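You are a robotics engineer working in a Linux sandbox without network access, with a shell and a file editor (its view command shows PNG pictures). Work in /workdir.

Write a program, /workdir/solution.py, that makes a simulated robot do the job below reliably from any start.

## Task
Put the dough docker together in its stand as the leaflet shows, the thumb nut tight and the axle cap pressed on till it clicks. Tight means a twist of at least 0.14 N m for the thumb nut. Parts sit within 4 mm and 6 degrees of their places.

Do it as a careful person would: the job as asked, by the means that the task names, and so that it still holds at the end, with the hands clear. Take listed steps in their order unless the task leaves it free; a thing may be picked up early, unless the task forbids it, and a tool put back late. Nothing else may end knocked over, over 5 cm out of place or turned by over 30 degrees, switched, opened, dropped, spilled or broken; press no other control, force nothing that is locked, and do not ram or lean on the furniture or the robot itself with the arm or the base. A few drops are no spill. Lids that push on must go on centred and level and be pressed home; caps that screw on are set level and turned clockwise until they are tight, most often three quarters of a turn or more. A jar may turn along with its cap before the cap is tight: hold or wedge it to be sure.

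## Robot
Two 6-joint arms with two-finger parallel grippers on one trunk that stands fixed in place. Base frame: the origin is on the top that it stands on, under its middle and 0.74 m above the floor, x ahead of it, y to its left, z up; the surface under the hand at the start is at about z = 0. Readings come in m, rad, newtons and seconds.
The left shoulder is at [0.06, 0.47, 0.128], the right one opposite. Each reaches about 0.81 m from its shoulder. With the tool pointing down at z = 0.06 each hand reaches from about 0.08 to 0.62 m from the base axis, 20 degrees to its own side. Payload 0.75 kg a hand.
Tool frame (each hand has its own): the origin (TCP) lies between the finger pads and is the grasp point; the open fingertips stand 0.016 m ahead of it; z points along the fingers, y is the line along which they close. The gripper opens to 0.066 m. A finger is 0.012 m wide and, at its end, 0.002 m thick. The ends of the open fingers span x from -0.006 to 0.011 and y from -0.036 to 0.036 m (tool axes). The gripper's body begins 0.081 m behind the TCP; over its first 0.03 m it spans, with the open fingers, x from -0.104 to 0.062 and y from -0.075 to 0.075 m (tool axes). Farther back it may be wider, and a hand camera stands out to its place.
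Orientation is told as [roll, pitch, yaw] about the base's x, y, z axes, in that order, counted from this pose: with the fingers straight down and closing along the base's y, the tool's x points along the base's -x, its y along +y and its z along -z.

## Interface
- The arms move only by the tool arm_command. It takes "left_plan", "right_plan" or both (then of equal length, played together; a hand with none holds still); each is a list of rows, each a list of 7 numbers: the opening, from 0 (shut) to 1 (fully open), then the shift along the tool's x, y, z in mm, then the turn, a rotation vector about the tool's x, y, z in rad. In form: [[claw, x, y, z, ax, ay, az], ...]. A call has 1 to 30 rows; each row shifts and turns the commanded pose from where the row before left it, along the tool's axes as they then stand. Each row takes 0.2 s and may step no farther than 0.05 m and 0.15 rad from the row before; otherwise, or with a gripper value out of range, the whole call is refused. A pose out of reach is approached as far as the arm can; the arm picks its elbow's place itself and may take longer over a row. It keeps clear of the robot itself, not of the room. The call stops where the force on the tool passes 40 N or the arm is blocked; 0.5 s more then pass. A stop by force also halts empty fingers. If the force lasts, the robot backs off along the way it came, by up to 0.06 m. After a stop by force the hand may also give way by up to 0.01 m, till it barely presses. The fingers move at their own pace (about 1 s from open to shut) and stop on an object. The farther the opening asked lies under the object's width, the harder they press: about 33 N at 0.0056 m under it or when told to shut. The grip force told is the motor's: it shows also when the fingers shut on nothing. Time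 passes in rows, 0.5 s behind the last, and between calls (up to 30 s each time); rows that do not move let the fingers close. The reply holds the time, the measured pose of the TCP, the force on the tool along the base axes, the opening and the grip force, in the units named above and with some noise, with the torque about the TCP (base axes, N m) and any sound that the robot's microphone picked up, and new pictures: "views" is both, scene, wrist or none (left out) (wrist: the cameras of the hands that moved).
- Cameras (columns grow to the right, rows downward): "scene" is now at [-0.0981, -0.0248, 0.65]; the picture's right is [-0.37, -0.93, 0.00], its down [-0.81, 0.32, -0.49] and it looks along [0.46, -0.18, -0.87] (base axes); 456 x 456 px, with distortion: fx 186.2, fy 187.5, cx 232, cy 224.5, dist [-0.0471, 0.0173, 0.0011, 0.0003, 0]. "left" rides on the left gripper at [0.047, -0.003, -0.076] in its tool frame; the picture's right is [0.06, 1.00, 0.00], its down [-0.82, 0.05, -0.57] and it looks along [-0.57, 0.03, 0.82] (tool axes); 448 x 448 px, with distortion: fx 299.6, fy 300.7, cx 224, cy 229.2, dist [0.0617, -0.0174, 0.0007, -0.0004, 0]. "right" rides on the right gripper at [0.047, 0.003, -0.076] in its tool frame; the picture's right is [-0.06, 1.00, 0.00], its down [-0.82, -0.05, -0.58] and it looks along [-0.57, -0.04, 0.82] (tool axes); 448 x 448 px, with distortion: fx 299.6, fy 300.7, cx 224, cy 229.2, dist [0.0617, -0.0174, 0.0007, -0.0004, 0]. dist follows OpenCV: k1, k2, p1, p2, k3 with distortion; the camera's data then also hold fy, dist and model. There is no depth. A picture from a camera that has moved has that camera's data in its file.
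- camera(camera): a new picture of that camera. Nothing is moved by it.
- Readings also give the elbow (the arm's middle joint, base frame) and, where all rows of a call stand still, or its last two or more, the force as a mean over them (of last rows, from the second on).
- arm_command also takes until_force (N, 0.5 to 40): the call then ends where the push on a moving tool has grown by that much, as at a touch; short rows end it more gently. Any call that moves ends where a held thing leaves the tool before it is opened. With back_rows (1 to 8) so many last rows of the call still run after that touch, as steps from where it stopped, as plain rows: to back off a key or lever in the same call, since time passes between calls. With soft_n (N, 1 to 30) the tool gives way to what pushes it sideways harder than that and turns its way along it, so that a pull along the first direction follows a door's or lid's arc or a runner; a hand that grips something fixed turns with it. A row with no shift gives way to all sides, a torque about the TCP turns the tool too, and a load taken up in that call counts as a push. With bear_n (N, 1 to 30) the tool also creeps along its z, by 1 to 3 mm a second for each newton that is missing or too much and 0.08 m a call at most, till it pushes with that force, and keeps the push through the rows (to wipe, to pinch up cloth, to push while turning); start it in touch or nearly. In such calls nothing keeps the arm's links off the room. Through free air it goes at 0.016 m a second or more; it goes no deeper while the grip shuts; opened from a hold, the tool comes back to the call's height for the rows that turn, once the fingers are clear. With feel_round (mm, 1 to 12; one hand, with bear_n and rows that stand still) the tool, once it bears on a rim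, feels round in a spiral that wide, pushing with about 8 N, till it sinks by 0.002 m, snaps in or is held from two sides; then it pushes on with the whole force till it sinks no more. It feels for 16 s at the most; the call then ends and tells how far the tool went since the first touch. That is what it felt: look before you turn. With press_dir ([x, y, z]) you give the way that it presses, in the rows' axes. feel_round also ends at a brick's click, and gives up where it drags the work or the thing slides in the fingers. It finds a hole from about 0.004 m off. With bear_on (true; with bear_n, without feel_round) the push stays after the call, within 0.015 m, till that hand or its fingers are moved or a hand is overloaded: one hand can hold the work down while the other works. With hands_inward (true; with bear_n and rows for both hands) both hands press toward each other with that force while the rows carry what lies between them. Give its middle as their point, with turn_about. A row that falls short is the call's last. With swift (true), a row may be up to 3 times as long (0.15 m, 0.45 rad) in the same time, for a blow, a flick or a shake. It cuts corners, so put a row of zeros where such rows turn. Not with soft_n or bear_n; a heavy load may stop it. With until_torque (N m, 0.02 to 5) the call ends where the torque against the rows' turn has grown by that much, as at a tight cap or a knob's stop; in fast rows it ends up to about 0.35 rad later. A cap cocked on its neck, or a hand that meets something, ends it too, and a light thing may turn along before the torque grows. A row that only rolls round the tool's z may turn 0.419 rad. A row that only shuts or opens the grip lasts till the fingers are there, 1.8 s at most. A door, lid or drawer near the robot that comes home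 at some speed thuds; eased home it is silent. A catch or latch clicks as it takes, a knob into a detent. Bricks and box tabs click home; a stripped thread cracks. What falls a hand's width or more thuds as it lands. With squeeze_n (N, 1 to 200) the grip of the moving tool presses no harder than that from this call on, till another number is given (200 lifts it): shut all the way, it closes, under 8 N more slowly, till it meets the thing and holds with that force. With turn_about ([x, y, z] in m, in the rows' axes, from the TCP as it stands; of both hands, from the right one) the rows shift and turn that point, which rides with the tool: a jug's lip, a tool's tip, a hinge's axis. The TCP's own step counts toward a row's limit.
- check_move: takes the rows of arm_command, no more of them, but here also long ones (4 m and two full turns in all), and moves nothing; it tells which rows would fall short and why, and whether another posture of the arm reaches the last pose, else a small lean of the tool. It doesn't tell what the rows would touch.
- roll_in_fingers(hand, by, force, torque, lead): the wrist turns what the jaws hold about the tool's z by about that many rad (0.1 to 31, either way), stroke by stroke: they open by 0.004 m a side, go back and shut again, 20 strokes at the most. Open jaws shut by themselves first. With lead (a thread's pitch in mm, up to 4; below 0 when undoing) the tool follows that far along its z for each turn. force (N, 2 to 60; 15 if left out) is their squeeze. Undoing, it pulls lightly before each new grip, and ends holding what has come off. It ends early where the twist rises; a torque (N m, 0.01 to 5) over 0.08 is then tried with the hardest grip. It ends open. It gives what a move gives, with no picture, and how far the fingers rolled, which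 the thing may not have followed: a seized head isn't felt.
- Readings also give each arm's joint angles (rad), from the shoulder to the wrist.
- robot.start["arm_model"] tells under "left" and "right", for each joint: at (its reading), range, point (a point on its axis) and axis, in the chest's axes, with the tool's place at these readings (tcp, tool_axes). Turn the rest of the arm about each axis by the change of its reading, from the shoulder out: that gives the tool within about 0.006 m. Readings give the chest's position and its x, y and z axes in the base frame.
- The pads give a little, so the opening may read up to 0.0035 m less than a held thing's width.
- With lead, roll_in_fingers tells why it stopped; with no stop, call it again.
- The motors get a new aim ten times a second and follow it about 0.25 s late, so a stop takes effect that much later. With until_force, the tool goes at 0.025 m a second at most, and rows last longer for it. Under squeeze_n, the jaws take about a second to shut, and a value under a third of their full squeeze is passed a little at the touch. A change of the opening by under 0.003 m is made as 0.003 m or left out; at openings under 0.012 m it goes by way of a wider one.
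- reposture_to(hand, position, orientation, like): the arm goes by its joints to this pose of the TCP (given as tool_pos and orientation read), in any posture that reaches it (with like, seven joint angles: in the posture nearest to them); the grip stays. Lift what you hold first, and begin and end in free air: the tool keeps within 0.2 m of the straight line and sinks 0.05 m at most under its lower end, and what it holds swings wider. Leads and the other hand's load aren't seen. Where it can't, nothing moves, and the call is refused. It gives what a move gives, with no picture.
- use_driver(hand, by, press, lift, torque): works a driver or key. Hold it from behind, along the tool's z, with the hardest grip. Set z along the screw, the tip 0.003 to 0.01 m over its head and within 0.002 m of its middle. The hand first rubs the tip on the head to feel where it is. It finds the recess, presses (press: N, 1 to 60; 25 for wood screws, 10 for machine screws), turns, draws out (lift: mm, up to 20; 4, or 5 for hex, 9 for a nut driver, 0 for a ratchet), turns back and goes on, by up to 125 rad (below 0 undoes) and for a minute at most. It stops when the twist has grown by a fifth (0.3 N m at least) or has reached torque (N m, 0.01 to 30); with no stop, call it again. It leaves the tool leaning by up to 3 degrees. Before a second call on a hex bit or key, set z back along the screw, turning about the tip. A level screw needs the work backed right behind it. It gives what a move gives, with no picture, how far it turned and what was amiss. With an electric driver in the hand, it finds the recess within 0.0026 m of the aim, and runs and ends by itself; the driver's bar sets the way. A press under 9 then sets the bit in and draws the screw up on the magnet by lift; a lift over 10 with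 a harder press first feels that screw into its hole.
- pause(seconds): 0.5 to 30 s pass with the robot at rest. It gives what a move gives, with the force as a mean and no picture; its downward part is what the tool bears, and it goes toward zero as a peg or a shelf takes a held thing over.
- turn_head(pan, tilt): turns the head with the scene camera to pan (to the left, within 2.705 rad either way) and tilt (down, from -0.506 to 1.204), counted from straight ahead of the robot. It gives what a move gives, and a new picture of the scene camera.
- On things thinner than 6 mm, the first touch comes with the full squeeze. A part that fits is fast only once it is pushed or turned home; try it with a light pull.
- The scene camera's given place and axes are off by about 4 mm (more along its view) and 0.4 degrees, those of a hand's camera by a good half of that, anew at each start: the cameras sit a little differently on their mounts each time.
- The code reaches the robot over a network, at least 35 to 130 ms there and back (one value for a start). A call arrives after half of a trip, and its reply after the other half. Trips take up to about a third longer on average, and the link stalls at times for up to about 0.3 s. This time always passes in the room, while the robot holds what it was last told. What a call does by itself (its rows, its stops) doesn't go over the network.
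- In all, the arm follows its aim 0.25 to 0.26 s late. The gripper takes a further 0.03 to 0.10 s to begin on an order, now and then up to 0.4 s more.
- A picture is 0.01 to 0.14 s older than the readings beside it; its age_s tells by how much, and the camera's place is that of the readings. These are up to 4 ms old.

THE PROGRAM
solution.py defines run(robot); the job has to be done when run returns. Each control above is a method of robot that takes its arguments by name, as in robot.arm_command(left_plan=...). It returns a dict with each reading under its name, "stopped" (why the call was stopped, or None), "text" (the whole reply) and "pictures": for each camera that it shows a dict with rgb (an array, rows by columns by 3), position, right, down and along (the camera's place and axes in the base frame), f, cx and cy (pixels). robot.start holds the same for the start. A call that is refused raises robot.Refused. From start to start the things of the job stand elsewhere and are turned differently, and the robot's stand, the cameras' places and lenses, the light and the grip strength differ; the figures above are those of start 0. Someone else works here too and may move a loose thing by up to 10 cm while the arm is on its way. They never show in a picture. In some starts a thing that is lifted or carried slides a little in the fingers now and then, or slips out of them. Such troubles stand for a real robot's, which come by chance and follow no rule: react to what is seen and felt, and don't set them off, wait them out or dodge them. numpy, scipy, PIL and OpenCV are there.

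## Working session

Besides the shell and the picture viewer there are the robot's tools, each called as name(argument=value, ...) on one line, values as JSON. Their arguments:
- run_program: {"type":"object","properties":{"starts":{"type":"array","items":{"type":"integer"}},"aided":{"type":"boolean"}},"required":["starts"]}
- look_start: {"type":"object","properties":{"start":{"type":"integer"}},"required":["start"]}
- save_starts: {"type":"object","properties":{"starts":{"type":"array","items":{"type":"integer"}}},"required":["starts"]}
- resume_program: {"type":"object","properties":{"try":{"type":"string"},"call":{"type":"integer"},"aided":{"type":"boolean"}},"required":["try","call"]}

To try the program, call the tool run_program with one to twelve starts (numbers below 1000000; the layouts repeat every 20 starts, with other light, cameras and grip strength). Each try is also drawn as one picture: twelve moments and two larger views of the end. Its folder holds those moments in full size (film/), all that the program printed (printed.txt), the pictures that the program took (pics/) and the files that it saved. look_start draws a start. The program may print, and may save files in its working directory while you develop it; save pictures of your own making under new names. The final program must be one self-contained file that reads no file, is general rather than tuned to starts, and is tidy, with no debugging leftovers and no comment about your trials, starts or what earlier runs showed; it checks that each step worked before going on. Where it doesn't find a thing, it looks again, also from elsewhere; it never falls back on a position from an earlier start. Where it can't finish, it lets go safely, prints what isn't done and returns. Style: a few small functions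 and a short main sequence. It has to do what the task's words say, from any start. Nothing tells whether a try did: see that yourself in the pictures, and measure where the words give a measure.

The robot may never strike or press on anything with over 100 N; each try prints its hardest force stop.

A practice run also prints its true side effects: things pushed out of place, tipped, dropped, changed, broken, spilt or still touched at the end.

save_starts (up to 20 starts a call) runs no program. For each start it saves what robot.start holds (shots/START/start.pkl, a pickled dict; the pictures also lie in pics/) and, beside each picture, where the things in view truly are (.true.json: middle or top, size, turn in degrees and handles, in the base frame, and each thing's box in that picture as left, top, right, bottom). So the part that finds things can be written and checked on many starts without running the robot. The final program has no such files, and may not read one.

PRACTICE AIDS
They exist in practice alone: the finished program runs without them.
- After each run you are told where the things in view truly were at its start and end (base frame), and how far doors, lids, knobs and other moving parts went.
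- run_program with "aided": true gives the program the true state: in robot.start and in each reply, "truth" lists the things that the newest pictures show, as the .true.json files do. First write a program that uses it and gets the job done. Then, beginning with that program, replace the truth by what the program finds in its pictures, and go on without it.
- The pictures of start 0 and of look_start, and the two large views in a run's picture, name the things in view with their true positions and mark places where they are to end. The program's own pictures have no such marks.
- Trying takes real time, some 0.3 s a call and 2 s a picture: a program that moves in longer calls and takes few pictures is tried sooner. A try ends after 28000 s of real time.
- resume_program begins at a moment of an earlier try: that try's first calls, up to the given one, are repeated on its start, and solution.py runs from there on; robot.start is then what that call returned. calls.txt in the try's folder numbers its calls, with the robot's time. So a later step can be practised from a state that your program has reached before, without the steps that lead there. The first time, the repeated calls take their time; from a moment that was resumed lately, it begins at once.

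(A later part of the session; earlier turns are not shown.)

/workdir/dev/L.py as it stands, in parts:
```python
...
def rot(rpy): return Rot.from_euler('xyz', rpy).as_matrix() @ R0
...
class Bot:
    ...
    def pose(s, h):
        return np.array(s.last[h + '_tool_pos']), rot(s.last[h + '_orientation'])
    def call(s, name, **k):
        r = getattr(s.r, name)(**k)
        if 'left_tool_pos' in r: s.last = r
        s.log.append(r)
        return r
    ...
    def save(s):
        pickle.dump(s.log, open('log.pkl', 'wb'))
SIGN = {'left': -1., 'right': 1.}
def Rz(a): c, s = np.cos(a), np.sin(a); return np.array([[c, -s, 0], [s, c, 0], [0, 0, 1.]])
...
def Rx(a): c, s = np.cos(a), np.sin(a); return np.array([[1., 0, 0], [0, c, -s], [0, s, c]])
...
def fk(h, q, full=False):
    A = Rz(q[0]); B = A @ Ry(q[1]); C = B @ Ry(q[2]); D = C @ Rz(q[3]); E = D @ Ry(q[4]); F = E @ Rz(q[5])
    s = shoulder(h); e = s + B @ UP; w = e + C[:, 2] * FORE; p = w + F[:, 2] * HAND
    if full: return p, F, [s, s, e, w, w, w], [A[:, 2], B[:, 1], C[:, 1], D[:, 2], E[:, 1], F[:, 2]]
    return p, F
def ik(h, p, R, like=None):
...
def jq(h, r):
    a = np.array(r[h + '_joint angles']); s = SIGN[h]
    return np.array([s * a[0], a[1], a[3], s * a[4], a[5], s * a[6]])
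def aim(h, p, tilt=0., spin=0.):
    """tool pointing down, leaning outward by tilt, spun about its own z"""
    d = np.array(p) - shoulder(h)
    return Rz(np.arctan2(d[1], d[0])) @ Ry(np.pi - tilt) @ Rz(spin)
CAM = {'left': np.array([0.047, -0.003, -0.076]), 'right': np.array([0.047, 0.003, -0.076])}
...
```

View /workdir/tmp/m.png

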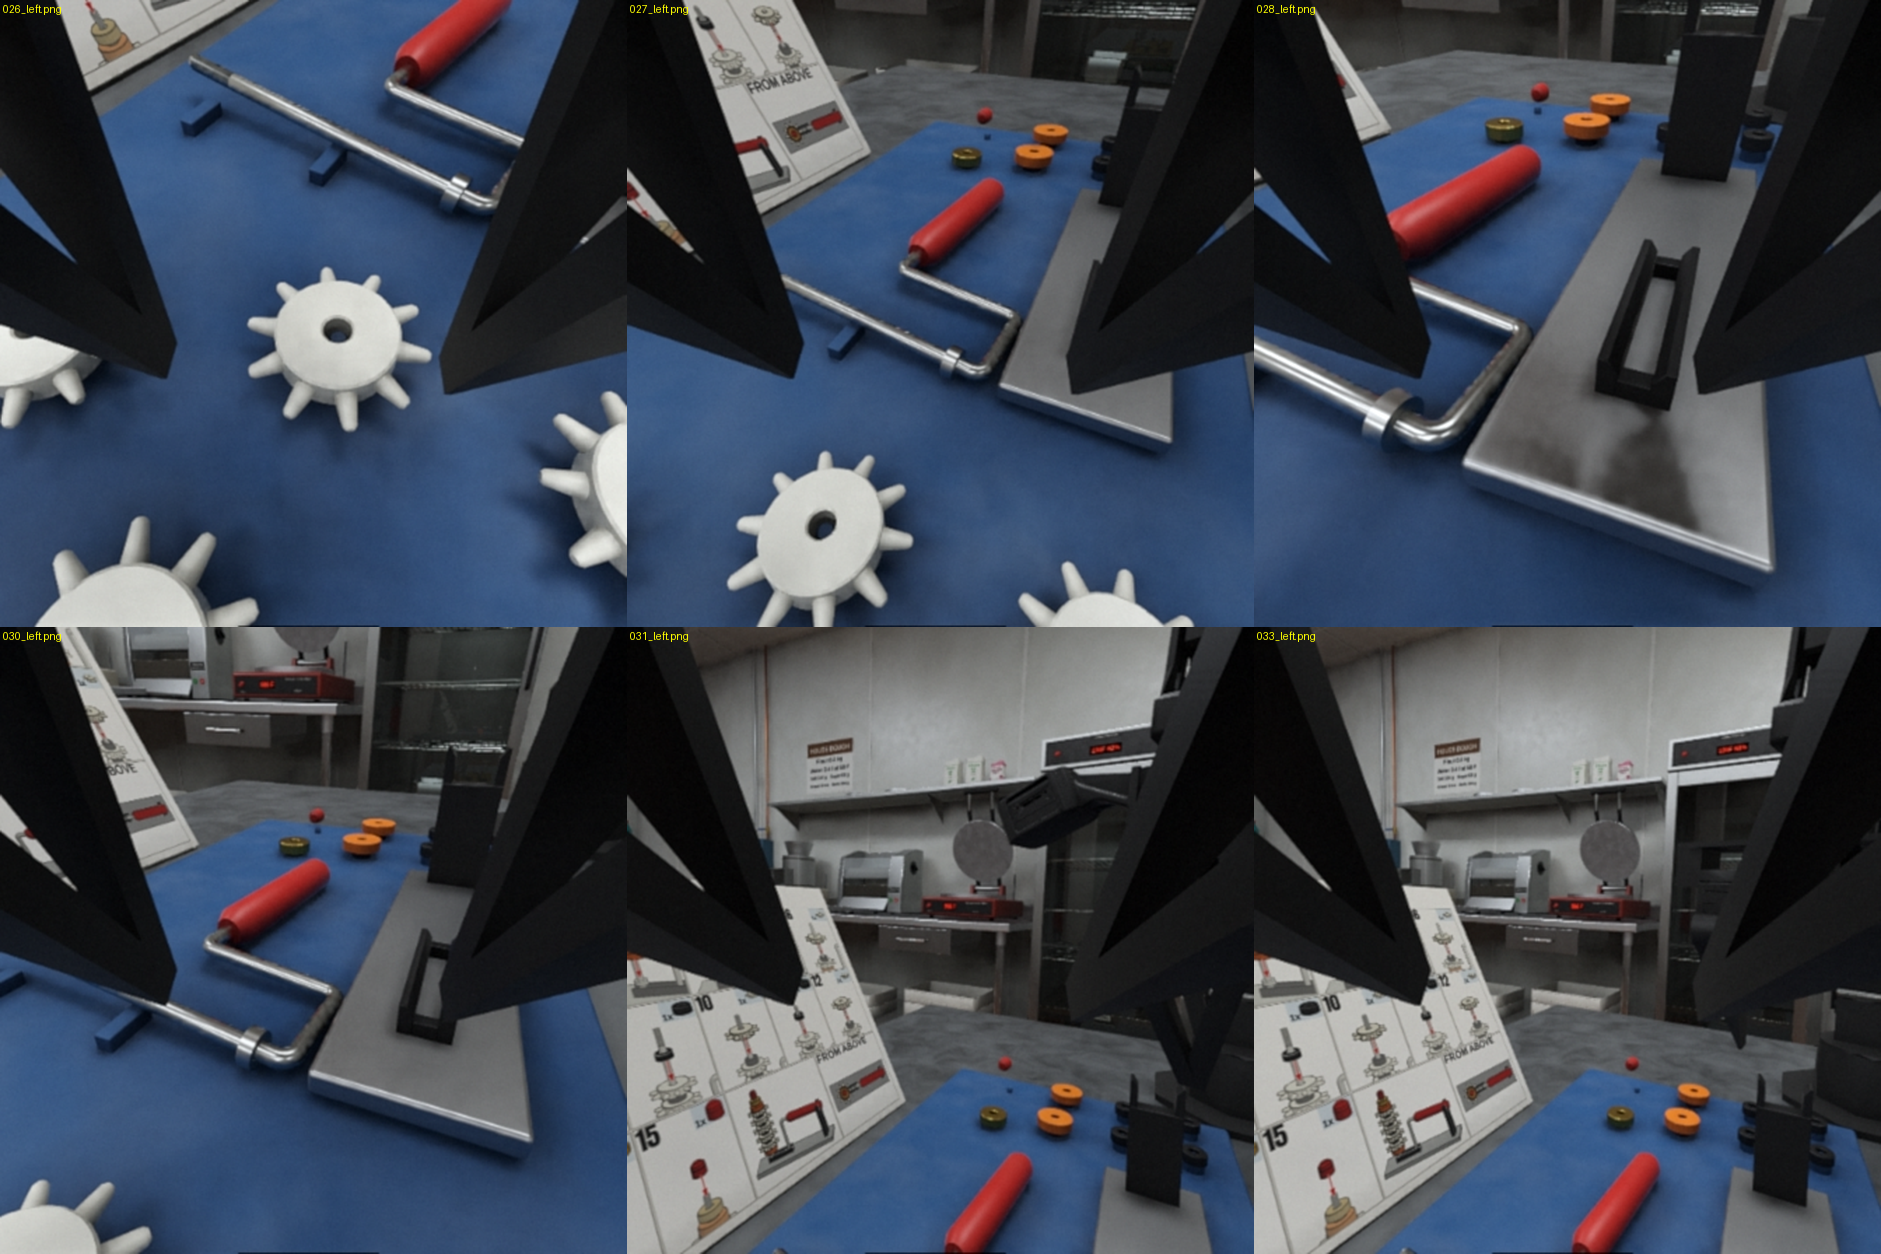

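```bash
cd /workdir; cat > dev/e3.py <<'EOF'
def run(robot):
    b = Bot(robot)
    H=('left','right')
    def jmove(qs,n=3,still=0):
        plan={}
        for h in H:
            rows=[]; p0,Ra=b.cmd[h]; q0=ik(h,p0,Ra)
            for i in range(1,n+1):
                p,R=fk(h,q0+(qs[h]-q0)*i/n)
                rows.append([1.,*(Ra.T@(p-p0)*1000),*Rot.from_matrix(Ra.T@R).as_rotvec()]); p0,Ra=p,R
            b.cmd[h]=(p0,Ra); plan[h+'_plan']=[[float(v) for v in r] for r in rows+[[1,0,0,0,0,0,0]]*still]
        r=b.call('arm_command',**plan); show(qs,r['time'])
    def show(qs,t):
        print('%5.1f'%t,*[np.round((ik(h,*b.pose(h))-qs[h])*1000,1) for h in H], b.last['stopped'])
    for P,tilt in [((0.2,0.27,0.12),0.),((0.25,0.12,0.2),0.1)]:
        q={}
        for h in H:
            p=np.array(P)*[1,-SIGN[h],1]; q[h]=ik(h,p,aim(h,p,tilt))
        print('at',q['right'])
        jmove(q,14)
        for s in [1,-1]:
            print('sign',s)
            jmove({h:q[h]-s*0.08 for h in H},6)
            for k in [-0.06,-0.04,-0.03,-0.02,-0.01,0,0.002,0.004,0.006,0.008]:
                jmove({h:q[h]+s*k for h in H},1)
            for i in range(2):
                b.call('pause',seconds=3); show({h:q[h]+s*k for h in H},b.last['time'])
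    b.save()
EOF
cat dev/L.py dev/e3.py > solution.py
```

```text
(no output)
```

run_program(starts=[1,2])

```text
start 1: the program ran to its end; ended at 78 s after 54 calls; force stops 0; side effects: none; picture: runs/005_start1/film.png
truly, at the start (base frame, m): docker frame middle [0.319, -0.054, 0.024], turned -90.0 degrees; end disc middle [0.26, -0.25, 0.025], turned -90.0 degrees; pin wheel middle [0.145, 0.212, 0.026], turned -90.0 degrees; spacer middle [0.135, -0.255, 0.025], turned -90.0 degrees; pin wheel middle [0.145, 0.122, 0.026], turned -90.0 degrees; spacer middle [0.135, -0.318, 0.025], turned -90.0 degrees; pin wheel middle [0.235, 0.212, 0.026], turned -90.0 degrees; spacer middle [0.195, -0.255, 0.025], turned -90.0 degrees; pin wheel middle [0.235, 0.122, 0.026], turned -90.0 degrees; spacer middle [0.195, -0.318, 0.025], turned -90.0 degrees; pin wheel middle [0.315, 0.167, 0.026], turned -90.0 degrees; end disc middle [0.26, -0.322, 0.025], turned -90.0 degrees; thumb nut middle [0.383, -0.234, 0.019], turned 124.0 degrees; axle cap middle [0.391, -0.313, 0.021], turned 108.0 degrees; docker stand middle [0.17, -0.08, 0.064], turned -90.0 degrees; dough docker leaflet middle [0.54, -0.05, 0.133], turned -91.0 degrees
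truly, at the end (base frame, m): docker frame middle [0.319, -0.054, 0.024], turned -90.0 degrees; end disc middle [0.26, -0.25, 0.025], turned -90.0 degrees; pin wheel middle [0.145, 0.212, 0.026], turned -90.0 degrees; spacer middle [0.135, -0.255, 0.025], turned -90.0 degrees; pin wheel middle [0.145, 0.122, 0.026], turned -90.0 degrees; spacer middle [0.135, -0.318, 0.025], turned -90.0 degrees; pin wheel middle [0.235, 0.212, 0.026], turned -90.0 degrees; spacer middle [0.195, -0.255, 0.025], turned -90.0 degrees; pin wheel middle [0.235, 0.122, 0.026], turned -90.0 degrees; spacer middle [0.195, -0.318, 0.025], turned -90.0 degrees; pin wheel middle [0.315, 0.167, 0.026], turned -90.0 degrees; end disc middle [0.26, -0.322, 0.025], turned -90.0 degrees; thumb nut middle [0.383, -0.234, 0.019], turned 124.0 degrees; axle cap middle [0.391, -0.313, 0.021], turned 108.0 degrees; docker stand middle [0.17, -0.08, 0.064], turned -90.0 degrees; docker drying board middle [0.255, -0.05, 0.014], turned -90.0 degrees
.5   8.8  15.6  -0.1 -10. ] [  4.7  17.9   5.1 -10.4   2.9   6.8] None
 35.5 [ -8.4  11.9   7.1  15.7   0.1 -10.4] [ 2.  16.3  4.4 -9.3  1.2  3.7] None
 39.1 [-8.6  9.4  7.9 15.7 -2.2 -9.6] [ 1.5 16.1  2.8 -9.3  2.   3.1] None
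at [ 1.0735  0.0664  1.5868 -0.      1.3884  0.    ]
 42.7 [ -2.3 -10.8  21.5  13.   -8.6 -10.2] [ 3.7 -1.6  4.4 -8.8  1.2  8.7] None
sign 1
 44.5 [-9.4 36.7  6.6 20.6  4.9 -4.6] [ 11.4  36.9  -3.5 -11.2  17.4  11.3] None
 45.5 [-11.4  17.3  -7.6  15.3  -1.2 -15. ] [  9.2  15.7  -1.  -17.9  -0.8  10.7] None
 46.4 [-11.6  -0.8  -6.7  15.7  -6.3 -14.9] [ -1.8  -4.7   0.7 -12.4  -2.7  -0.3] None
 47.4 [ -9.3  -0.4  -4.6  13.1  -6.  -13.1] [  3.2 -11.2  -1.7 -15.5  -0.6   3. ] None
 48.2 [ -9.2  -3.4  -9.3  10.1  -1.8 -14.1] [  3.9  -9.9  -2.4 -13.8  -1.4   4.5] None
 49.1 [ -7.6  -3.3  -6.9  11.    0.1 -11.1] [  4.8  -9.1  -1.3 -17.3  -2.7   6.6] None
 49.9 [ -8.3  -5.3   0.9  10.3  -7.5 -11.6] [ 0.8 -7.9 -3.3 -9.1 -3.8  1. ] None
 50.8 [ -8.3  -4.4   0.7  11.3  -7.2 -14.2] [  4.7  -9.   -3.3 -11.7  -1.7   4.9] None
 51.6 [-8.8 -4.   0.2 12.3 -4.1 -7.2] [  2.9  -7.2  -2.9 -11.6   2.1   2.7] None
 52.4 [-7.  -1.9 -1.2 10.9 -2.  -4.5] [  2.6  -9.3  -0.7 -13.8   1.1   2.4] None
 53.3 [-8.8 -3.9 -0.4 10.9 -3.8 -6.6] [ 1.4 -9.8 -1.4 -8.7 -1.8 -0.1] None
 56.9 [-8.3 -2.3  1.2 11.  -2.8 -8.1] [ 1.6 -9.2  0.1 -8.7 -0.8  0.1] None
 60.5 [-7.9 -1.6  2.5 11.  -3.9 -7.8] [ 2.6 -8.2  1.5 -8.8  0.7  1.1] None
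sign -1
 62.4 [-12.   -5.  -10.   11.7   2.2 -18. ] [  2.1  -6.5  -6.5 -14.6   0.8   5.3] None
 63.2 [-3.4 15.4  6.2 17.4  8.1 -6.9] [ 5.3 16.2  6.  -7.1  9.3  9.4] None
 64.0 [-2.4 32.5  7.3 14.7  8.1 -1.2] [ 5.2 30.1  7.1 -8.5 11.5  2.4] None
 64.8 [-0.2 31.5  8.7 13.8  4.3  1.9] [ 5.2 28.  10.2 -7.4  8.1  3.4] None
 65.8 [-1.8 32.8  4.9 17.6  8.6 -5.9] [ 10.3  29.3   5.3 -10.7  10.    8.3] None
 66.6 [-4.8 33.1  6.5 20.3  9.3 -8.2] [ 10.8  27.2  10.8 -12.5   9.   12.7] None
 67.5 [-4.4 28.2 12.4 19.5  3.5 -6.3] [ 10.8  27.6   9.1 -10.7  12.4  13. ] None
 68.3 [-4.3 30.5  9.1 12.5  5.5 -5.6] [ 11.3  25.8   9.2 -12.8   6.1  13.3] None
 69.2 [-3.3 30.4  9.  14.6  4.7 -4.7] [ 11.6  27.4   2.2 -10.8   7.5  14.7] None
 70.1 [-7.1 30.5  8.1 17.2  3.5 -9.6] [ 8.3 28.1  4.9 -8.3  8.   9.3] None
 71.0 [ -8.   32.9   8.4  18.5   4.9 -10.4] [  7.2  28.6   5.2 -11.    6.1   7.2] None
 74.6 [ -8.8  29.7   5.5  16.6   3.9 -10.8] [  7.2  26.1   4.9 -13.    4.    7.6] None
 78.2 [ -8.8  26.8   5.4  14.6   2.9 -10.4] [  7.4  24.1   3.3 -13.    3.6   7.7] None

start 2: the program ran to its end; ended at 74 s after 54 calls; force stops 0; side effects: none; picture: runs/005_start2/film.png
truly, at the start (base frame, m): docker frame middle [0.319, -0.054, 0.024], turned -90.0 degrees; end disc middle [0.26, -0.25, 0.025], turned -90.0 degrees; pin wheel middle [0.145, 0.212, 0.026], turned -90.0 degrees; spacer middle [0.135, -0.255, 0.025], turned -90.0 degrees; pin wheel middle [0.145, 0.122, 0.026], turned -90.0 degrees; spacer middle [0.135, -0.318, 0.025], turned -90.0 degrees; pin wheel middle [0.235, 0.212, 0.026], turned -90.0 degrees; spacer middle [0.195, -0.255, 0.025], turned -90.0 degrees; pin wheel middle [0.235, 0.122, 0.026], turned -90.0 degrees; spacer middle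 [0.195, -0.318, 0.025], turned -90.0 degrees; pin wheel middle [0.315, 0.167, 0.026], turned -90.0 degrees; end disc middle [0.26, -0.322, 0.025], turned -90.0 degrees; thumb nut middle [0.323, -0.2, 0.019], turned 69.0 degrees; axle cap middle [0.401, -0.296, 0.021], turned -129.0 degrees; docker stand middle [0.17, -0.08, 0.064], turned -90.0 degrees; docker drying board middle [0.255, -0.05, 0.014], turned -90.0 degrees
truly, at the end (base frame, m): docker frame middle [0.319, -0.054, 0.024], turned -90.0 degrees; end disc middle [0.26, -0.25, 0.025], turned -90.0 degrees; pin wheel middle [0.145, 0.212, 0.026], turned -90.0 degrees; spacer middle [0.135, -0.255, 0.025], turned -90.0 degrees; pin wheel middle [0.145, 0.122, 0.026], turned -90.0 degrees; spacer middle [0.135, -0.318, 0.025], turned -90.0 degrees; pin wheel middle [0.235, 0.212, 0.026], turned -90.0 degrees; spacer middle [0.195, -0.255, 0.025], turned -90.0 degrees; pin wheel middle [0.235, 0.122, 0.026], turned -90.0 degrees; spacer middle [0.195, -0.318, 0.025], turned -90.0 degrees; pin wheel middle [0.315, 0.167, 0.026], turned -90.0 degrees; end disc middle [0.26, -0.322, 0.025], turned -90.0 degrees; thumb nut middle [0.323, -0.2, 0.019], turned 69.0 degrees; axle cap middle [0.401, -0.296, 0.021], turned -129.0 degrees; docker stand middle [0.17, -0.08, 0.064], turned -90.0 degrees; docker drying board middle [0.255, -0.05, 0.014], turned -90.0 degrees
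5  4.9 -2.5] [ 4.9 19.1  3.9 -9.1  7.  11.6] None
 29.6 [-2.9 17.1  9.7 15.4  6.2 -5.7] [ 6.9 21.2  4.7 -7.1  9.1 13.6] None
 33.2 [-3.1 16.3  5.8 15.5  6.  -4. ] [ 5.2 17.8  3.  -7.2  8.   2. ] None
 36.7 [-2.7 15.1  4.  13.4  5.  -2.8] [ 5.2 17.6  0.3 -7.1  8.   1.9] None
at [ 1.0735  0.0664  1.5868 -0.      1.3884  0.    ]
 40.1 [ -3.9  -3.8  12.4  13.1  -0.4 -11.7] [-1.  -1.   6.6 -7.2  0.4  1.8] None
sign 1
 41.9 [-8.4 27.9 21.8 24.9 -2.4 -9.2] [11.3 28.8  6.9 -8.1 11.4 12.1] None
 42.6 [-15.1   7.6   5.   16.8 -11.  -14.5] [-0.6  8.5 -7.9 -9.7  0.1  1.4] None
 43.4 [-15.4  -4.4  -3.2  18.   -5.  -12.3] [  0.5  -6.   -7.9 -11.2   1.6   4.3] None
 44.1 [-11.2  -8.7   1.1  12.2  -7.3  -7.9] [ 1.4 -7.9 -3.9 -9.  -0.5  4.8] None
 44.9 [-13.7  -7.9  -1.1  13.4  -4.2 -10.3] [  2.6  -7.1  -1.6 -15.2  -1.    6.5] None
 45.7 [-11.8  -5.9  -4.7  12.3   2.7  -6.5] [ -1.   -3.4  -6.3 -11.7   1.5   1.7] None
 46.4 [-12.5 -10.8   1.   14.9  -4.1  -8.7] [-2.7 -6.3 -2.2 -8.8 -3.5 -1.6] None
 47.2 [-12.8  -9.    2.   14.5  -4.9  -7.3] [-0.6  0.1 -2.8 -9.4  4.7  2.2] None
 48.2 [-13.1  -6.1   2.   15.7  -5.8 -11.1] [  1.3  -1.2  -3.5 -11.7   3.8   4. ] None
 49.0 [-13.1  -4.    0.3  17.2  -3.3  -8.7] [  0.7  -1.   -2.8 -10.7   4.8   2.9] None
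 49.8 [-14.2  -5.8  -0.4  15.2  -4.8  -9.8] [  1.5  -3.2  -3.5 -13.    0.7   3.8] None
 53.4 [-11.7  -5.1   4.8  15.   -5.8  -7.3] [  2.7  -2.7   0.8 -13.   -1.    5. ] None
 56.9 [-11.4  -4.9   6.2  16.1  -5.3  -9.2] [  2.4  -1.1  -0.4 -11.    0.5   4.3] None
sign -1
 58.7 [-7.7 -4.4 -9.4  9.8 -1.6 -8.8] [  1.6  -1.6 -10.7 -15.4   0.1   6.8] None
 59.4 [-3.7 17.4 10.5 18.1  6.7 -4.4] [ 6.3 19.3  6.  -3.7 10.  10. ] None
 60.2 [-1.4 30.4 14.6 17.9  4.6 -0.9] [ 7.8 31.8  5.5 -4.9  9.  11.4] None
 61.1 [-0.2 29.7 13.7 11.8  2.2  0.1] [ 7.2 32.2  2.9 -5.3 12.   5.1] None
 61.8 [-1.7 31.  11.5 20.7  4.7 -1.5] [ 7.9 32.   2.9 -5.7 11.7  5.2] None
 62.6 [-1.8 31.5 12.9 16.1  2.3 -0.6] [ 8.7 31.   3.2 -8.4 11.8  7.9] None
 63.4 [-2.7 30.2 12.4 15.1  3.4  0.1] [ 7.7 32.9  2.6 -5.4 12.5  8.1] None
 64.1 [-3.3 31.4  7.3 16.2  4.3 -0.3] [ 8.6 27.9  5.1 -6.6  9.1 10.5] None
 64.9 [-3.3 30.3  6.3 13.4  4.5 -1.5] [ 6.5 28.1  4.2 -6.4  6.8  8.8] None
 65.8 [-3.7 30.8  7.8 15.6  4.6 -1.9] [ 8.7 28.8  4.7 -7.4  7.5 10.5] None
 66.5 [-2.2 29.4  8.2 13.8  2.5 -1.7] [ 8.2 27.2  5.8 -4.3  5.  10.9] None
 70.1 [-3.1 27.   8.1 13.9  0.9 -2.6] [ 7.5 24.4  5.7 -6.2  2.9 10.6] None
 73.6 [-5.1 26.3  5.8 16.2  0.9 -5. ] [ 6.6 23.4  3.8 -6.2  3.9  9.7] None
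```

```bash
cd /workdir; cat runs/005*/printed.txt; grep -A8 -E "^at|sign" runs/006*/printed.txt | head -30
```

```text
at [ 0.9601 -0.3076  2.2619 -0.      1.1873  0.    ]
  3.4 [ -7.2  21.8  -9.1  10.6   3.5 -13.2] [-5.6  1.8  5.7 -7.5  4.5  4.2] None
sign 1
  5.3 [ -7.8  12.5  15.8  21.8   3.6 -13.7] [ 7.6 14.8  8.8 -4.7  7.2  7. ] None
  6.3 [-12.5  -5.8   1.8  17.2  -5.  -13.5] [ 3.4 -5.7 -5.  -9.   3.7  6.1] None
  7.2 [ -8.1 -15.    0.9  15.1  -5.4  -9.2] [ 11.8  -8.  -14.8 -14.7   5.   18.5] None
  8.1 [ -9.2 -10.6  -1.2  10.4  -5.1 -10. ] [  6.2 -11.6 -10.3 -12.5   3.8   9.4] None
  8.9 [ -9.7  -6.5  -5.3  12.2  -1.5 -15.6] [  5.7 -10.8  -7.6 -13.5   2.7   4.9] None
  9.8 [-7.5 -6.6 -4.7 11.1 -8.7 -9.9] [  5.  -14.9  -0.3 -11.2  -6.    8.3] None
 10.6 [ -9.7  -4.5  -7.1  11.   -5.3 -15.9] [ 2.9 -9.  -4.2 -8.8 -6.8 10.3] None
 11.6 [ -7.6  -7.3  -2.   11.   -6.6 -14.6] [  0.9 -10.8  -2.5  -7.5  -5.7   6. ] None
 12.4 [ -7.1  -5.5  -3.3  13.2  -3.1 -11.6] [ -0.6 -10.9  -2.6  -8.4  -3.4   6.1] None
 13.2 [ -5.1  -5.7  -4.4  11.3  -5.9 -11.6] [-1.7 -8.7 -4.7 -8.1  0.4  4.2] None
 14.1 [ -6.1  -3.   -4.3  14.7  -7.7 -12.7] [  0.4 -11.6  -5.2 -10.1  -2.2   5.2] None
 17.7 [ -5.2  -2.7  -2.   14.7  -7.3 -13.8] [  1.3  -9.3  -5.  -10.   -0.6   5.1] None
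 21.3 [ -4.3  -1.8  -1.   14.7  -7.2 -12.8] [  1.5  -8.6  -3.1 -10.   -2.3   5.3] None
sign -1
 23.1 [-10.7  -7.   -8.1   7.   -5.2 -18.2] [  1.9  -8.9  -5.6 -14.8  -7.2   7.5] None
 24.0 [ -9.5  12.4  10.8  16.9  -0.  -12.5] [ 4.1 13.7  5.9 -7.1  8.4  5.1] None
 25.0 [ 0.3 16.8 10.1 13.1  1.  -4.1] [  6.4  20.9   6.4 -10.5   3.5   8. ] None
 25.9 [-0.2 17.6 11.4 16.2  0.6 -1.6] [ 3.3 17.5 10.  -6.1  3.7  6.8] None
 26.8 [ -5.9  15.1   9.2  17.1   6.3 -14. ] [ 5.8 16.8  7.2 -9.7  6.7  5.2] None
 27.7 [ -5.4  20.1   6.4  18.5   2.4 -10.8] [ 1.4 15.1  7.3 -6.9  4.6  5.3] None
 28.5 [-6.9 22.1  8.7 20.4  0.3 -9.6] [ 2.1 19.1  4.1 -5.4 12.8  0.1] None
 29.4 [ -5.4  21.8   5.2  16.9   1.1 -11.1] [-0.4 17.9  1.8 -5.6 12.2  0.5] None
 30.2 [-3.6 23.   5.3 14.6  1.8 -7.7] [ 1.6 13.8  3.7 -7.9  6.4  2.2] None
 31.0 [-2.8 20.9  5.9 13.4  3.3 -5.7] [ 3.2 15.3  3.6 -5.9  9.   3.7] None
 31.9 [ -7.   12.5   8.8  15.6  -0.1 -10. ] [  4.7  17.9   5.1 -10.4   2.9   6.8] None
 35.5 [ -8.4  11.9   7.1  15.7   0.1 -10.4] [ 2.  16.3  4.4 -9.3  1.2  3.7] None
 39.1 [-8.6  9.4  7.9 15.7 -2.2 -9.6] [ 1.5 16.1  2.8 -9.3  2.   3.1] None
at [ 1.0735  0.0664  1.5868 -0.      1.3884  0.    ]
 42.7 [ -2.3 -10.8  21.5  13.   -8.6 -10.2] [ 3.7 -1.6  4.4 -8.8  1.2  8.7] None
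sign 1
 44.5 [-9.4 36.7  6.6 20.6  4.9 -4.6] [ 11.4  36.9  -3.5 -11.2  17.4  11.3] None
 45.5 [-11.4  17.3  -7.6  15.3  -1.2 -15. ] [  9.2  15.7  -1.  -17.9  -0.8  10.7] None
 46.4 [-11.6  -0.8  -6.7  15.7  -6.3 -14.9] [ -1.8  -4.7   0.7 -12.4  -2.7  -0.3] None
 47.4 [ -9.3  -0.4  -4.6  13.1  -6.  -13.1] [  3.2 -11.2  -1.7 -15.5  -0.6   3. ] None
 48.2 [ -9.2  -3.4  -9.3  10.1  -1.8 -14.1] [  3.9  -9.9  -2.4 -13.8  -1.4   4.5] None
 49.1 [ -7.6  -3.3  -6.9  11.    0.1 -11.1] [  4.8  -9.1  -1.3 -17.3  -2.7   6.6] None
 49.9 [ -8.3  -5.3   0.9  10.3  -7.5 -11.6] [ 0.8 -7.9 -3.3 -9.1 -3.8  1. ] None
 50.8 [ -8.3  -4.4   0.7  11.3  -7.2 -14.2] [  4.7  -9.   -3.3 -11.7  -1.7   4.9] None
 51.6 [-8.8 -4.   0.2 12.3 -4.1 -7.2] [  2.9  -7.2  -2.9 -11.6   2.1   2.7] None
 52.4 [-7.  -1.9 -1.2 10.9 -2.  -4.5] [  2.6  -9.3  -0.7 -13.8   1.1   2.4] None
 53.3 [-8.8 -3.9 -0.4 10.9 -3.8 -6.6] [ 1.4 -9.8 -1.4 -8.7 -1.8 -0.1] None
 56.9 [-8.3 -2.3  1.2 11.  -2.8 -8.1] [ 1.6 -9.2  0.1 -8.7 -0.8  0.1] None
 60.5 [-7.9 -1.6  2.5 11.  -3.9 -7.8] [ 2.6 -8.2  1.5 -8.8  0.7  1.1] None
sign -1
 62.4 [-12.   -5.  -10.   11.7   2.2 -18. ] [  2.1  -6.5  -6.5 -14.6   0.8   5.3] None
 63.2 [-3.4 15.4  6.2 17.4  8.1 -6.9] [ 5.3 16.2  6.  -7.1  9.3  9.4] None
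 64.0 [-2.4 32.5  7.3 14.7  8.1 -1.2] [ 5.2 30.1  7.1 -8.5 11.5  2.4] None
 64.8 [-0.2 31.5  8.7 13.8  4.3  1.9] [ 5.2 28.  10.2 -7.4  8.1  3.4] None
 65.8 [-1.8 32.8  4.9 17.6  8.6 -5.9] [ 10.3  29.3   5.3 -10.7  10.    8.3] None
 66.6 [-4.8 33.1  6.5 20.3  9.3 -8.2] [ 10.8  27.2  10.8 -12.5   9.   12.7] None
 67.5 [-4.4 28.2 12.4 19.5  3.5 -6.3] [ 10.8  27.6   9.1 -10.7  12.4  13. ] None
 68.3 [-4.3 30.5  9.1 12.5  5.5 -5.6] [ 11.3  25.8   9.2 -12.8   6.1  13.3] None
 69.2 [-3.3 30.4  9.  14.6  4.7 -4.7] [ 11.6  27.4   2.2 -10.8   7.5  14.7] None
 70.1 [-7.1 30.5  8.1 17.2  3.5 -9.6] [ 8.3 28.1  4.9 -8.3  8.   9.3] None
 71.0 [ -8.   32.9   8.4  18.5   4.9 -10.4] [  7.2  28.6   5.2 -11.    6.1   7.2] None
 74.6 [ -8.8  29.7   5.5  16.6   3.9 -10.8] [  7.2  26.1   4.9 -13.    4.    7.6] None
 78.2 [ -8.8  26.8   5.4  14.6   2.9 -10.4] [  7.4  24.1   3.3 -13.    3.6   7.7] None
at [ 0.9601 -0.3076  2.2619 -0.      1.1873  0.    ]
  3.4 [ 7.  17.4 -4.1 10.9  1.7  0.9] [ -0.3  -4.  -13.6  -5.4  10.7   9.7] None
sign 1
  5.1 [ -6.6  14.5  17.4  22.1  -0.7 -10.5] [ 6.4 19.6  6.8 -2.5  6.9  9.8] None
  5.9 [-16.7  -4.5  -2.3  18.4  -5.3 -18. ] [-4.7 -1.6 -6.9 -5.1 -2.2 -8. ] None
  6.7 [-13.9  -8.2  -2.9  13.4  -8.5 -12.2] [  1.   -7.2  -5.8 -14.7  -7.7   3.4] None
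  7.4 [-12.4  -9.3  -0.4  14.3 -11.2 -14.7] [  4.1  -6.3  -5.1 -14.1  -4.7  13.3] None
  8.2 [ -9.1  -7.6  -1.7  13.2  -7.9 -13.4] [  6.3 -10.5  -2.3 -14.   -6.7  11. ] None
  9.1 [ -9.   -6.8  -2.5  16.4  -8.6 -11.6] [  3.9  -9.4  -5.3 -12.3  -4.3   9.6] None
  9.8 [ -9.9  -8.9  -5.3  13.2  -3.6 -16.9] [  4.7  -9.3  -5.7 -13.   -1.9   7.6] None
 10.6 [ -6.3 -10.2  -2.3  11.   -5.4 -13.3] [  5.8  -7.6  -1.  -11.7  -2.3   9.6] None
 11.4 [ -4.6 -10.   -3.4  13.3  -5.6 -11.2] [ 3.7 -4.7 -4.4 -9.4 -0.8  5.7] None
 12.2 [ -4.6 -10.1  -4.8  14.5  -5.1 -10.3] [ 0.7 -6.7 -4.  -9.2 -4.3  2. ] None
 13.0 [ -6.9  -9.3  -3.1  12.5  -6.6 -12.6] [ 2.  -8.2 -3.1 -7.9 -1.7  2. ] None
 16.6 [ -5.8  -8.8  -1.4  12.5  -4.8 -13.5] [ 1.9 -7.4 -2.4 -7.8  0.7  1.9] None
 20.1 [ -5.3  -8.8   1.5  12.5  -6.7 -13. ] [ 2.6 -6.9 -0.9 -7.8  0.8  2.6] None
sign -1
 21.9 [-16.1 -11.5  -7.   11.9  -4.1 -20. ] [ -2.3  -8.9  -9.  -10.3  -1.9  -1.6] None
 22.6 [-2.1  7.9 11.2 17.7  5.8 -8.9] [ 3.8 12.2  5.7 -5.3  7.   4.1] None
 23.4 [ 1.7 12.7 13.9 16.4  6.3 -5.7] [ 6.4 18.7  5.9 -5.8  9.   8.6] None
 24.2 [ 0.5 11.7 13.9 18.   4.  -4.3] [ 7.5 19.4  7.6 -3.8  4.2  7.3] None
 24.9 [ 2.  14.6 12.8 17.9  5.9 -6.4] [10.4 21.3  5.5 -8.6  5.9 15.3] None
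 25.7 [ 3.  15.2 12.3 15.8  3.2 -2.5] [ 5.1 18.6  7.8 -3.6  0.5  4.8] None
 26.5 [-0.9 17.1 12.4 15.1  1.5 -4.6] [ 7.2 17.6  6.7 -7.2  5.7 11.9] None
 27.2 [ 0.3 19.5 11.4 15.   3.1 -1.6] [ 5.9 19.3  3.1 -5.4  7.6 10.7] None
 28.0 [ 0.  19.  10.1 16.9  4.  -0.9] [ 8.5 18.8  4.4 -7.8  6.9 13. ] None
 28.9 [-1.7 16.5  8.7 13.5  4.9 -2.5] [ 4.9 19.1  3.9 -9.1  7.  11.6] None
 29.6 [-2.9 17.1  9.7 15.4  6.2 -5.7] [ 6.9 21.2  4.7 -7.1  9.1 13.6] None
 33.2 [-3.1 16.3  5.8 15.5  6.  -4. ] [ 5.2 17.8  3.  -7.2  8.   2. ] None
 36.7 [-2.7 15.1  4.  13.4  5.  -2.8] [ 5.2 17.6  0.3 -7.1  8.   1.9] None
at [ 1.0735  0.0664  1.5868 -0.      1.3884  0.    ]
 40.1 [ -3.9  -3.8  12.4  13.1  -0.4 -11.7] [-1.  -1.   6.6 -7.2  0.4  1.8] None
sign 1
 41.9 [-8.4 27.9 21.8 24.9 -2.4 -9.2] [11.3 28.8  6.9 -8.1 11.4 12.1] None
 42.6 [-15.1   7.6   5.   16.8 -11.  -14.5] [-0.6  8.5 -7.9 -9.7  0.1  1.4] None
 43.4 [-15.4  -4.4  -3.2  18.   -5.  -12.3] [  0.5  -6.   -7.9 -11.2   1.6   4.3] None
 44.1 [-11.2  -8.7   1.1  12.2  -7.3  -7.9] [ 1.4 -7.9 -3.9 -9.  -0.5  4.8] None
 44.9 [-13.7  -7.9  -1.1  13.4  -4.2 -10.3] [  2.6  -7.1  -1.6 -15.2  -1.    6.5] None
 45.7 [-11.8  -5.9  -4.7  12.3   2.7  -6.5] [ -1.   -3.4  -6.3 -11.7   1.5   1.7] None
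 46.4 [-12.5 -10.8   1.   14.9  -4.1  -8.7] [-2.7 -6.3 -2.2 -8.8 -3.5 -1.6] None
 47.2 [-12.8  -9.    2.   14.5  -4.9  -7.3] [-0.6  0.1 -2.8 -9.4  4.7  2.2] None
 48.2 [-13.1  -6.1   2.   15.7  -5.8 -11.1] [  1.3  -1.2  -3.5 -11.7   3.8   4. ] None
 49.0 [-13.1  -4.    0.3  17.2  -3.3  -8.7] [  0.7  -1.   -2.8 -10.7   4.8   2.9] None
 49.8 [-14.2  -5.8  -0.4  15.2  -4.8  -9.8] [  1.5  -3.2  -3.5 -13.    0.7   3.8] None
 53.4 [-11.7  -5.1   4.8  15.   -5.8  -7.3] [  2.7  -2.7   0.8 -13.   -1.    5. ] None
 56.9 [-11.4  -4.9   6.2  16.1  -5.3  -9.2] [  2.4  -1.1  -0.4 -11.    0.5   4.3] None
sign -1
 58.7 [-7.7 -4.4 -9.4  9.8 -1.6 -8.8] [  1.6  -1.6 -10.7 -15.4   0.1   6.8] None
 59.4 [-3.7 17.4 10.5 18.1  6.7 -4.4] [ 6.3 19.3  6.  -3.7 10.  10. ] None
 60.2 [-1.4 30.4 14.6 17.9  4.6 -0.9] [ 7.8 31.8  5.5 -4.9  9.  11.4] None
 61.1 [-0.2 29.7 13.7 11.8  2.2  0.1] [ 7.2 32.2  2.9 -5.3 12.   5.1] None
 61.8 [-1.7 31.  11.5 20.7  4.7 -1.5] [ 7.9 32.   2.9 -5.7 11.7  5.2] None
 62.6 [-1.8 31.5 12.9 16.1  2.3 -0.6] [ 8.7 31.   3.2 -8.4 11.8  7.9] None
 63.4 [-2.7 30.2 12.4 15.1  3.4  0.1] [ 7.7 32.9  2.6 -5.4 12.5  8.1] None
 64.1 [-3.3 31.4  7.3 16.2  4.3 -0.3] [ 8.6 27.9  5.1 -6.6  9.1 10.5] None
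 64.9 [-3.3 30.3  6.3 13.4  4.5 -1.5] [ 6.5 28.1  4.2 -6.4  6.8  8.8] None
 65.8 [-3.7 30.8  7.8 15.6  4.6 -1.9] [ 8.7 28.8  4.7 -7.4  7.5 10.5] None
 66.5 [-2.2 29.4  8.2 13.8  2.5 -1.7] [ 8.2 27.2  5.8 -4.3  5.  10.9] None
 70.1 [-3.1 27.   8.1 13.9  0.9 -2.6] [ 7.5 24.4  5.7 -6.2  2.9 10.6] None
 73.6 [-5.1 26.3  5.8 16.2  0.9 -5. ] [ 6.6 23.4  3.8 -6.2  3.9  9.7] Nonegrep: runs/006*/printed.txt: No such file or directory
```

```bash
cd /workdir
cat > dev/lib1.py <<'EOF'
class Bot:
    def __init__(s, robot):
        s.r = robot; s.last = robot.start; s.log=[robot.start]; s.rec=[]
        s.claw = {h: 1.0 for h in SIGN}
        s.lag = {h: np.zeros(6) for h in SIGN}
    def pose(s, h):
        return np.array(s.last[h + '_tool_pos']), rot(s.last[h + '_orientation'])
    def q(s,h): return ik(h,*s.pose(h),like=jq(h,s.last))
    def call(s, name, **k):
        r = getattr(s.r, name)(**k)
        if 'left_tool_pos' in r: s.last = r
        s.log.append(r)
        return r
    def band(s,h,q):
        _,_,pts,_=fk(h,q,True); reach=np.hypot(*(pts[3]-pts[0])[:2])
        hi=np.array([4,-2+80*reach,8,3,4,3])*1e-3; lo=np.array([-4,-7,-3,-3,-4,-3])*1e-3
        return lo,hi
    def rows(s,h,qs):
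        q0=s.q(h); lag=s.lag[h].copy(); p0,Ra=fk(h,q0-lag); rows=[]
        qs=[q0]+list(qs)
        for i,q in enumerate(qs):
            d=(qs[i+1]-q) if i==0 else q-qs[i-1]
            lo,hi=s.band(h,q)
            lag=np.where(d>2e-4,lo,np.where(d<-2e-4,hi,lag))
            p,R=fk(h,q-lag)
            n=int(max(np.linalg.norm(p-p0)/0.049,np.linalg.norm(Rot.from_matrix(Ra.T@R).as_rotvec())/0.149))+1
            rv=Rot.from_matrix(Ra.T@R).as_rotvec()/n
            for k in range(n):
                Rk=Ra@Rot.from_rotvec(rv*k).as_matrix()
                rows.append([float(v) for v in (s.claw[h],*(Rk.T@(p-p0)*1000/n),*rv)])
            p0,Ra=p,R
        s.lag[h]=lag
        return rows
    def jpath(s,h,q1):
        q0=s.q(h); n=int(np.abs((q1-q0)/[.07,.07,.09,.11,.11,.12]).max())+1
        return [q0+(q1-q0)*i/n for i in range(1,n+1)]
    def play(s,plans,views=None,**k):
        n=max(len(v) for v in plans.values())
        plans={h:v+[[s.claw[h],0,0,0,0,0,0]]*(n-len(v)) for h,v in plans.items()}
        for i in range(0,n,30):
            kk=dict(k)
            if views and i+30>=n: kk['views']=views
            r=s.call('arm_command',**{h+'_plan':v[i:i+30] for h,v in plans.items()},**kk)
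            if r['stopped']:
                print('STOP',r['stopped'][:150])
                for h in plans: s.lag[h]=np.zeros(6)
                break
        return r
    def jmove(s,qs,views=None,**k):
        q0={h:s.q(h) for h in qs}; l0={h:s.lag[h].copy() for h in qs}
        r=s.play({h:s.rows(h,s.jpath(h,q))+[[s.claw[h],0,0,0,0,0,0]] for h,q in qs.items()},views,**k)
        for h in qs: s.rec.append((h,q0[h],l0[h],qs[h],s.lag[h].copy(),s.q(h),len(s.log)-1))
        return r
    def save(s):
        pickle.dump((s.log,s.rec), open('log.pkl', 'wb'))
EOF
cat > dev/e4.py <<'EOF'
def run(robot):
    b = Bot(robot)
    th=robot.start['truth']
    fr=[t for t in th if t['name']=='docker frame'][0]['centre']; off=np.array(fr)-[0.319,-0.054,0.024]
    C={'left':np.array([0.21,0.167,0.03])+off,'right':np.array([0.197,-0.287,0.03])+off}
    rng=np.random.default_rng(int(abs(robot.start['right_tool_pos'][0])*1e4))
    def view(h,target,near=False):
        for _ in range(20000):
            d=rng.uniform(0.17,0.33); tilt=rng.uniform(-0.35,0.7); side=rng.uniform(-.25,.25); spin=rng.uniform(-2.6,2.6)
            R=aim(h,target,tilt)@Rx(side)@Rz(spin)
            look=R@np.array([-0.3,0,0.95]); p=target-look*d-R@CAM[h]
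            if near:
                p=np.array([0.17,0,0.2])+off+rng.uniform(-1,1,3)*[0.06,0.1,0.04]
                R=aim(h,p,rng.uniform(0,0.5))@Rz(spin)
                v=R.T@(target-p)-CAM[h]; v/=np.linalg.norm(v)
                if v@np.array([-0.45,0,0.89])<0.96: continue
            if p[2]<(0.16 if h=='right' or p[1]<0.05 else 0.09) or p[0]>0.36+off[0] or p[0]<0.12: continue
            if not near and (p[1]-off[1]/2)*-SIGN[h]<0.17: continue
            q=ik(h,p,R)
            if q is None or q[2]<0.45 or q[2]>2.6 or abs(q[3])>1.2 or q[4]>2.1 or q[4]<0.4 or abs(q[5])>2.9 or q[1]<-0.9: continue
            return q
    home={h:ik(h,np.array([0.28,-0.38*SIGN[h],0.22]),aim(h,[0.28,-0.38*SIGN[h],0.22])) for h in SIGN}
    b.jmove(home)
    for i in range(16):
        b.jmove({h:view(h,C[h]) for h in SIGN},views='wrist')
    b.jmove(home)
    for h,o in (('left','right'),('right','left')):
        for i in range(8):
            q=view(h,C[o if i<5 else h],True)
            if q is not None: b.jmove({h:q},views='wrist')
        b.jmove({h:home[h]})
    for c in (0.75,0.5,0.25,0.0):
        b.claw={h:c for h in SIGN}
        b.play({h:[[c,0,0,0,0,0,0]]*3 for h in SIGN},'wrist')
    b.save()
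EOF
cat dev/L.py dev/lib1.py dev/e4.py > solution.py
```

```text
(no output)
```

run_program(starts=[1,3,8], aided=true)

```text
start 1: the program ran to its end; ended at 147 s after 42 calls; force stops 0; side effects: none; picture: runs/006_start1/film.png
truly, at the start (base frame, m): docker frame middle [0.319, -0.054, 0.024], turned -90.0 degrees; end disc middle [0.26, -0.25, 0.025], turned -90.0 degrees; pin wheel middle [0.145, 0.212, 0.026], turned -90.0 degrees; spacer middle [0.135, -0.255, 0.025], turned -90.0 degrees; pin wheel middle [0.145, 0.122, 0.026], turned -90.0 degrees; spacer middle [0.135, -0.318, 0.025], turned -90.0 degrees; pin wheel middle [0.235, 0.212, 0.026], turned -90.0 degrees; spacer middle [0.195, -0.255, 0.025], turned -90.0 degrees; pin wheel middle [0.235, 0.122, 0.026], turned -90.0 degrees; spacer middle [0.195, -0.318, 0.025], turned -90.0 degrees; pin wheel middle [0.315, 0.167, 0.026], turned -90.0 degrees; end disc middle [0.26, -0.322, 0.025], turned -90.0 degrees; thumb nut middle [0.383, -0.234, 0.019], turned 124.0 degrees; axle cap middle [0.391, -0.313, 0.021], turned 108.0 degrees; docker stand middle [0.17, -0.08, 0.064], turned -90.0 degrees; dough docker leaflet middle [0.54, -0.05, 0.133], turned -91.0 degrees
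truly, at the end (base frame, m): docker frame middle [0.319, -0.054, 0.024], turned -90.0 degrees; end disc middle [0.26, -0.25, 0.025], turned -90.0 degrees; pin wheel middle [0.145, 0.212, 0.026], turned -90.0 degrees; spacer middle [0.135, -0.255, 0.025], turned -90.0 degrees; pin wheel middle [0.145, 0.122, 0.026], turned -90.0 degrees; spacer middle [0.135, -0.318, 0.025], turned -90.0 degrees; pin wheel middle [0.235, 0.212, 0.026], turned -90.0 degrees; spacer middle [0.195, -0.255, 0.025], turned -90.0 degrees; pin wheel middle [0.235, 0.122, 0.026], turned -90.0 degrees; spacer middle [0.195, -0.318, 0.025], turned -90.0 degrees; pin wheel middle [0.315, 0.167, 0.026], turned -90.0 degrees; end disc middle [0.26, -0.322, 0.025], turned -90.0 degrees; thumb nut middle [0.383, -0.234, 0.019], turned 124.0 degrees; axle cap middle [0.391, -0.313, 0.021], turned 108.0 degrees; docker stand middle [0.17, -0.08, 0.064], turned -90.0 degrees; docker drying board middle [0.255, -0.05, 0.014], turned -90.0 degrees

start 3: the program ran to its end; ended at 150 s after 43 calls; force stops 0; side effects: none; picture: runs/006_start3/film.png
truly, at the start (base frame, m): docker frame middle [0.369, -0.104, 0.024], turned -90.0 degrees; end disc middle [0.31, -0.3, 0.025], turned -90.0 degrees; pin wheel middle [0.195, 0.162, 0.026], turned -90.0 degrees; spacer middle [0.185, -0.305, 0.025], turned -90.0 degrees; pin wheel middle [0.195, 0.072, 0.026], turned -90.0 degrees; spacer middle [0.185, -0.368, 0.025], turned -90.0 degrees; pin wheel middle [0.285, 0.162, 0.026], turned -90.0 degrees; spacer middle [0.245, -0.305, 0.025], turned -90.0 degrees; pin wheel middle [0.285, 0.072, 0.026], turned -90.0 degrees; spacer middle [0.245, -0.368, 0.025], turned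 -90.0 degrees; pin wheel middle [0.365, 0.117, 0.026], turned -90.0 degrees; end disc middle [0.31, -0.372, 0.025], turned -90.0 degrees; thumb nut middle [0.365, -0.288, 0.019], turned -83.0 degrees; axle cap middle [0.516, -0.367, 0.009], turned 98.0 degrees; docker stand middle [0.22, -0.13, 0.064], turned -90.0 degrees; docker drying board middle [0.305, -0.1, 0.014], turned -90.0 degrees
truly, at the end (base frame, m): docker frame middle [0.369, -0.104, 0.024], turned -90.0 degrees; end disc middle [0.31, -0.3, 0.025], turned -90.0 degrees; pin wheel middle [0.195, 0.162, 0.026], turned -90.0 degrees; spacer middle [0.185, -0.305, 0.025], turned -90.0 degrees; pin wheel middle [0.195, 0.072, 0.026], turned -90.0 degrees; spacer middle [0.185, -0.368, 0.025], turned -90.0 degrees; pin wheel middle [0.285, 0.162, 0.026], turned -90.0 degrees; spacer middle [0.245, -0.305, 0.025], turned -90.0 degrees; pin wheel middle [0.285, 0.072, 0.026], turned -90.0 degrees; spacer middle [0.245, -0.368, 0.025], turned -90.0 degrees; pin wheel middle [0.365, 0.117, 0.026], turned -90.0 degrees; end disc middle [0.31, -0.372, 0.025], turned -90.0 degrees; thumb nut middle [0.365, -0.288, 0.019], turned -83.0 degrees; docker stand middle [0.22, -0.13, 0.064], turned -90.0 degrees; docker drying board middle [0.305, -0.1, 0.014], turned -90.0 degrees; dough docker leaflet middle [0.581, -0.103, 0.133], turned -89.0 degrees

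start 8: the program ran to its end; ended at 156 s after 42 calls; force stops 0; side effects: none; picture: runs/006_start8/film.png
truly, at the start (base frame, m): docker frame middle [0.319, -0.054, 0.024], turned -90.0 degrees; end disc middle [0.26, -0.25, 0.025], turned -90.0 degrees; pin wheel middle [0.145, 0.212, 0.026], turned -90.0 degrees; spacer middle [0.135, -0.255, 0.025], turned -90.0 degrees; pin wheel middle [0.145, 0.122, 0.026], turned -90.0 degrees; spacer middle [0.135, -0.318, 0.025], turned -90.0 degrees; pin wheel middle [0.235, 0.212, 0.026], turned -90.0 degrees; spacer middle [0.195, -0.255, 0.025], turned -90.0 degrees; pin wheel middle [0.235, 0.122, 0.026], turned -90.0 degrees; spacer middle [0.195, -0.318, 0.025], turned -90.0 degrees; pin wheel middle [0.315, 0.167, 0.026], turned -90.0 degrees; end disc middle [0.26, -0.322, 0.025], turned -90.0 degrees; thumb nut middle [0.322, -0.231, 0.019], turned -34.0 degrees; axle cap middle [0.365, -0.414, 0.009], turned 178.0 degrees; docker stand middle [0.17, -0.08, 0.064], turned -90.0 degrees; docker drying board middle [0.255, -0.05, 0.014], turned -90.0 degrees
truly, at the end (base frame, m): docker frame middle [0.319, -0.054, 0.024], turned -90.0 degrees; end disc middle [0.26, -0.25, 0.025], turned -90.0 degrees; pin wheel middle [0.145, 0.212, 0.026], turned -90.0 degrees; spacer middle [0.135, -0.255, 0.025], turned -90.0 degrees; pin wheel middle [0.145, 0.122, 0.026], turned -90.0 degrees; spacer middle [0.135, -0.318, 0.025], turned -90.0 degrees; pin wheel middle [0.235, 0.212, 0.026], turned -90.0 degrees; spacer middle [0.195, -0.255, 0.025], turned -90.0 degrees; pin wheel middle [0.235, 0.122, 0.026], turned -90.0 degrees; spacer middle [0.195, -0.318, 0.025], turned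 -90.0 degrees; pin wheel middle [0.315, 0.167, 0.026], turned -90.0 degrees; end disc middle [0.26, -0.322, 0.025], turned -90.0 degrees; thumb nut middle [0.322, -0.231, 0.019], turned -34.0 degrees; axle cap middle [0.365, -0.414, 0.009], turned 178.0 degrees; docker stand middle [0.17, -0.08, 0.064], turned -90.0 degrees; docker drying board middle [0.255, -0.05, 0.014], turned -90.0 degrees
```

```bash
ls /workdir/runs
```

```text
002_start1
003_start1
004_start8
005_start1
005_start2
006_start1
006_start3
006_start8
```

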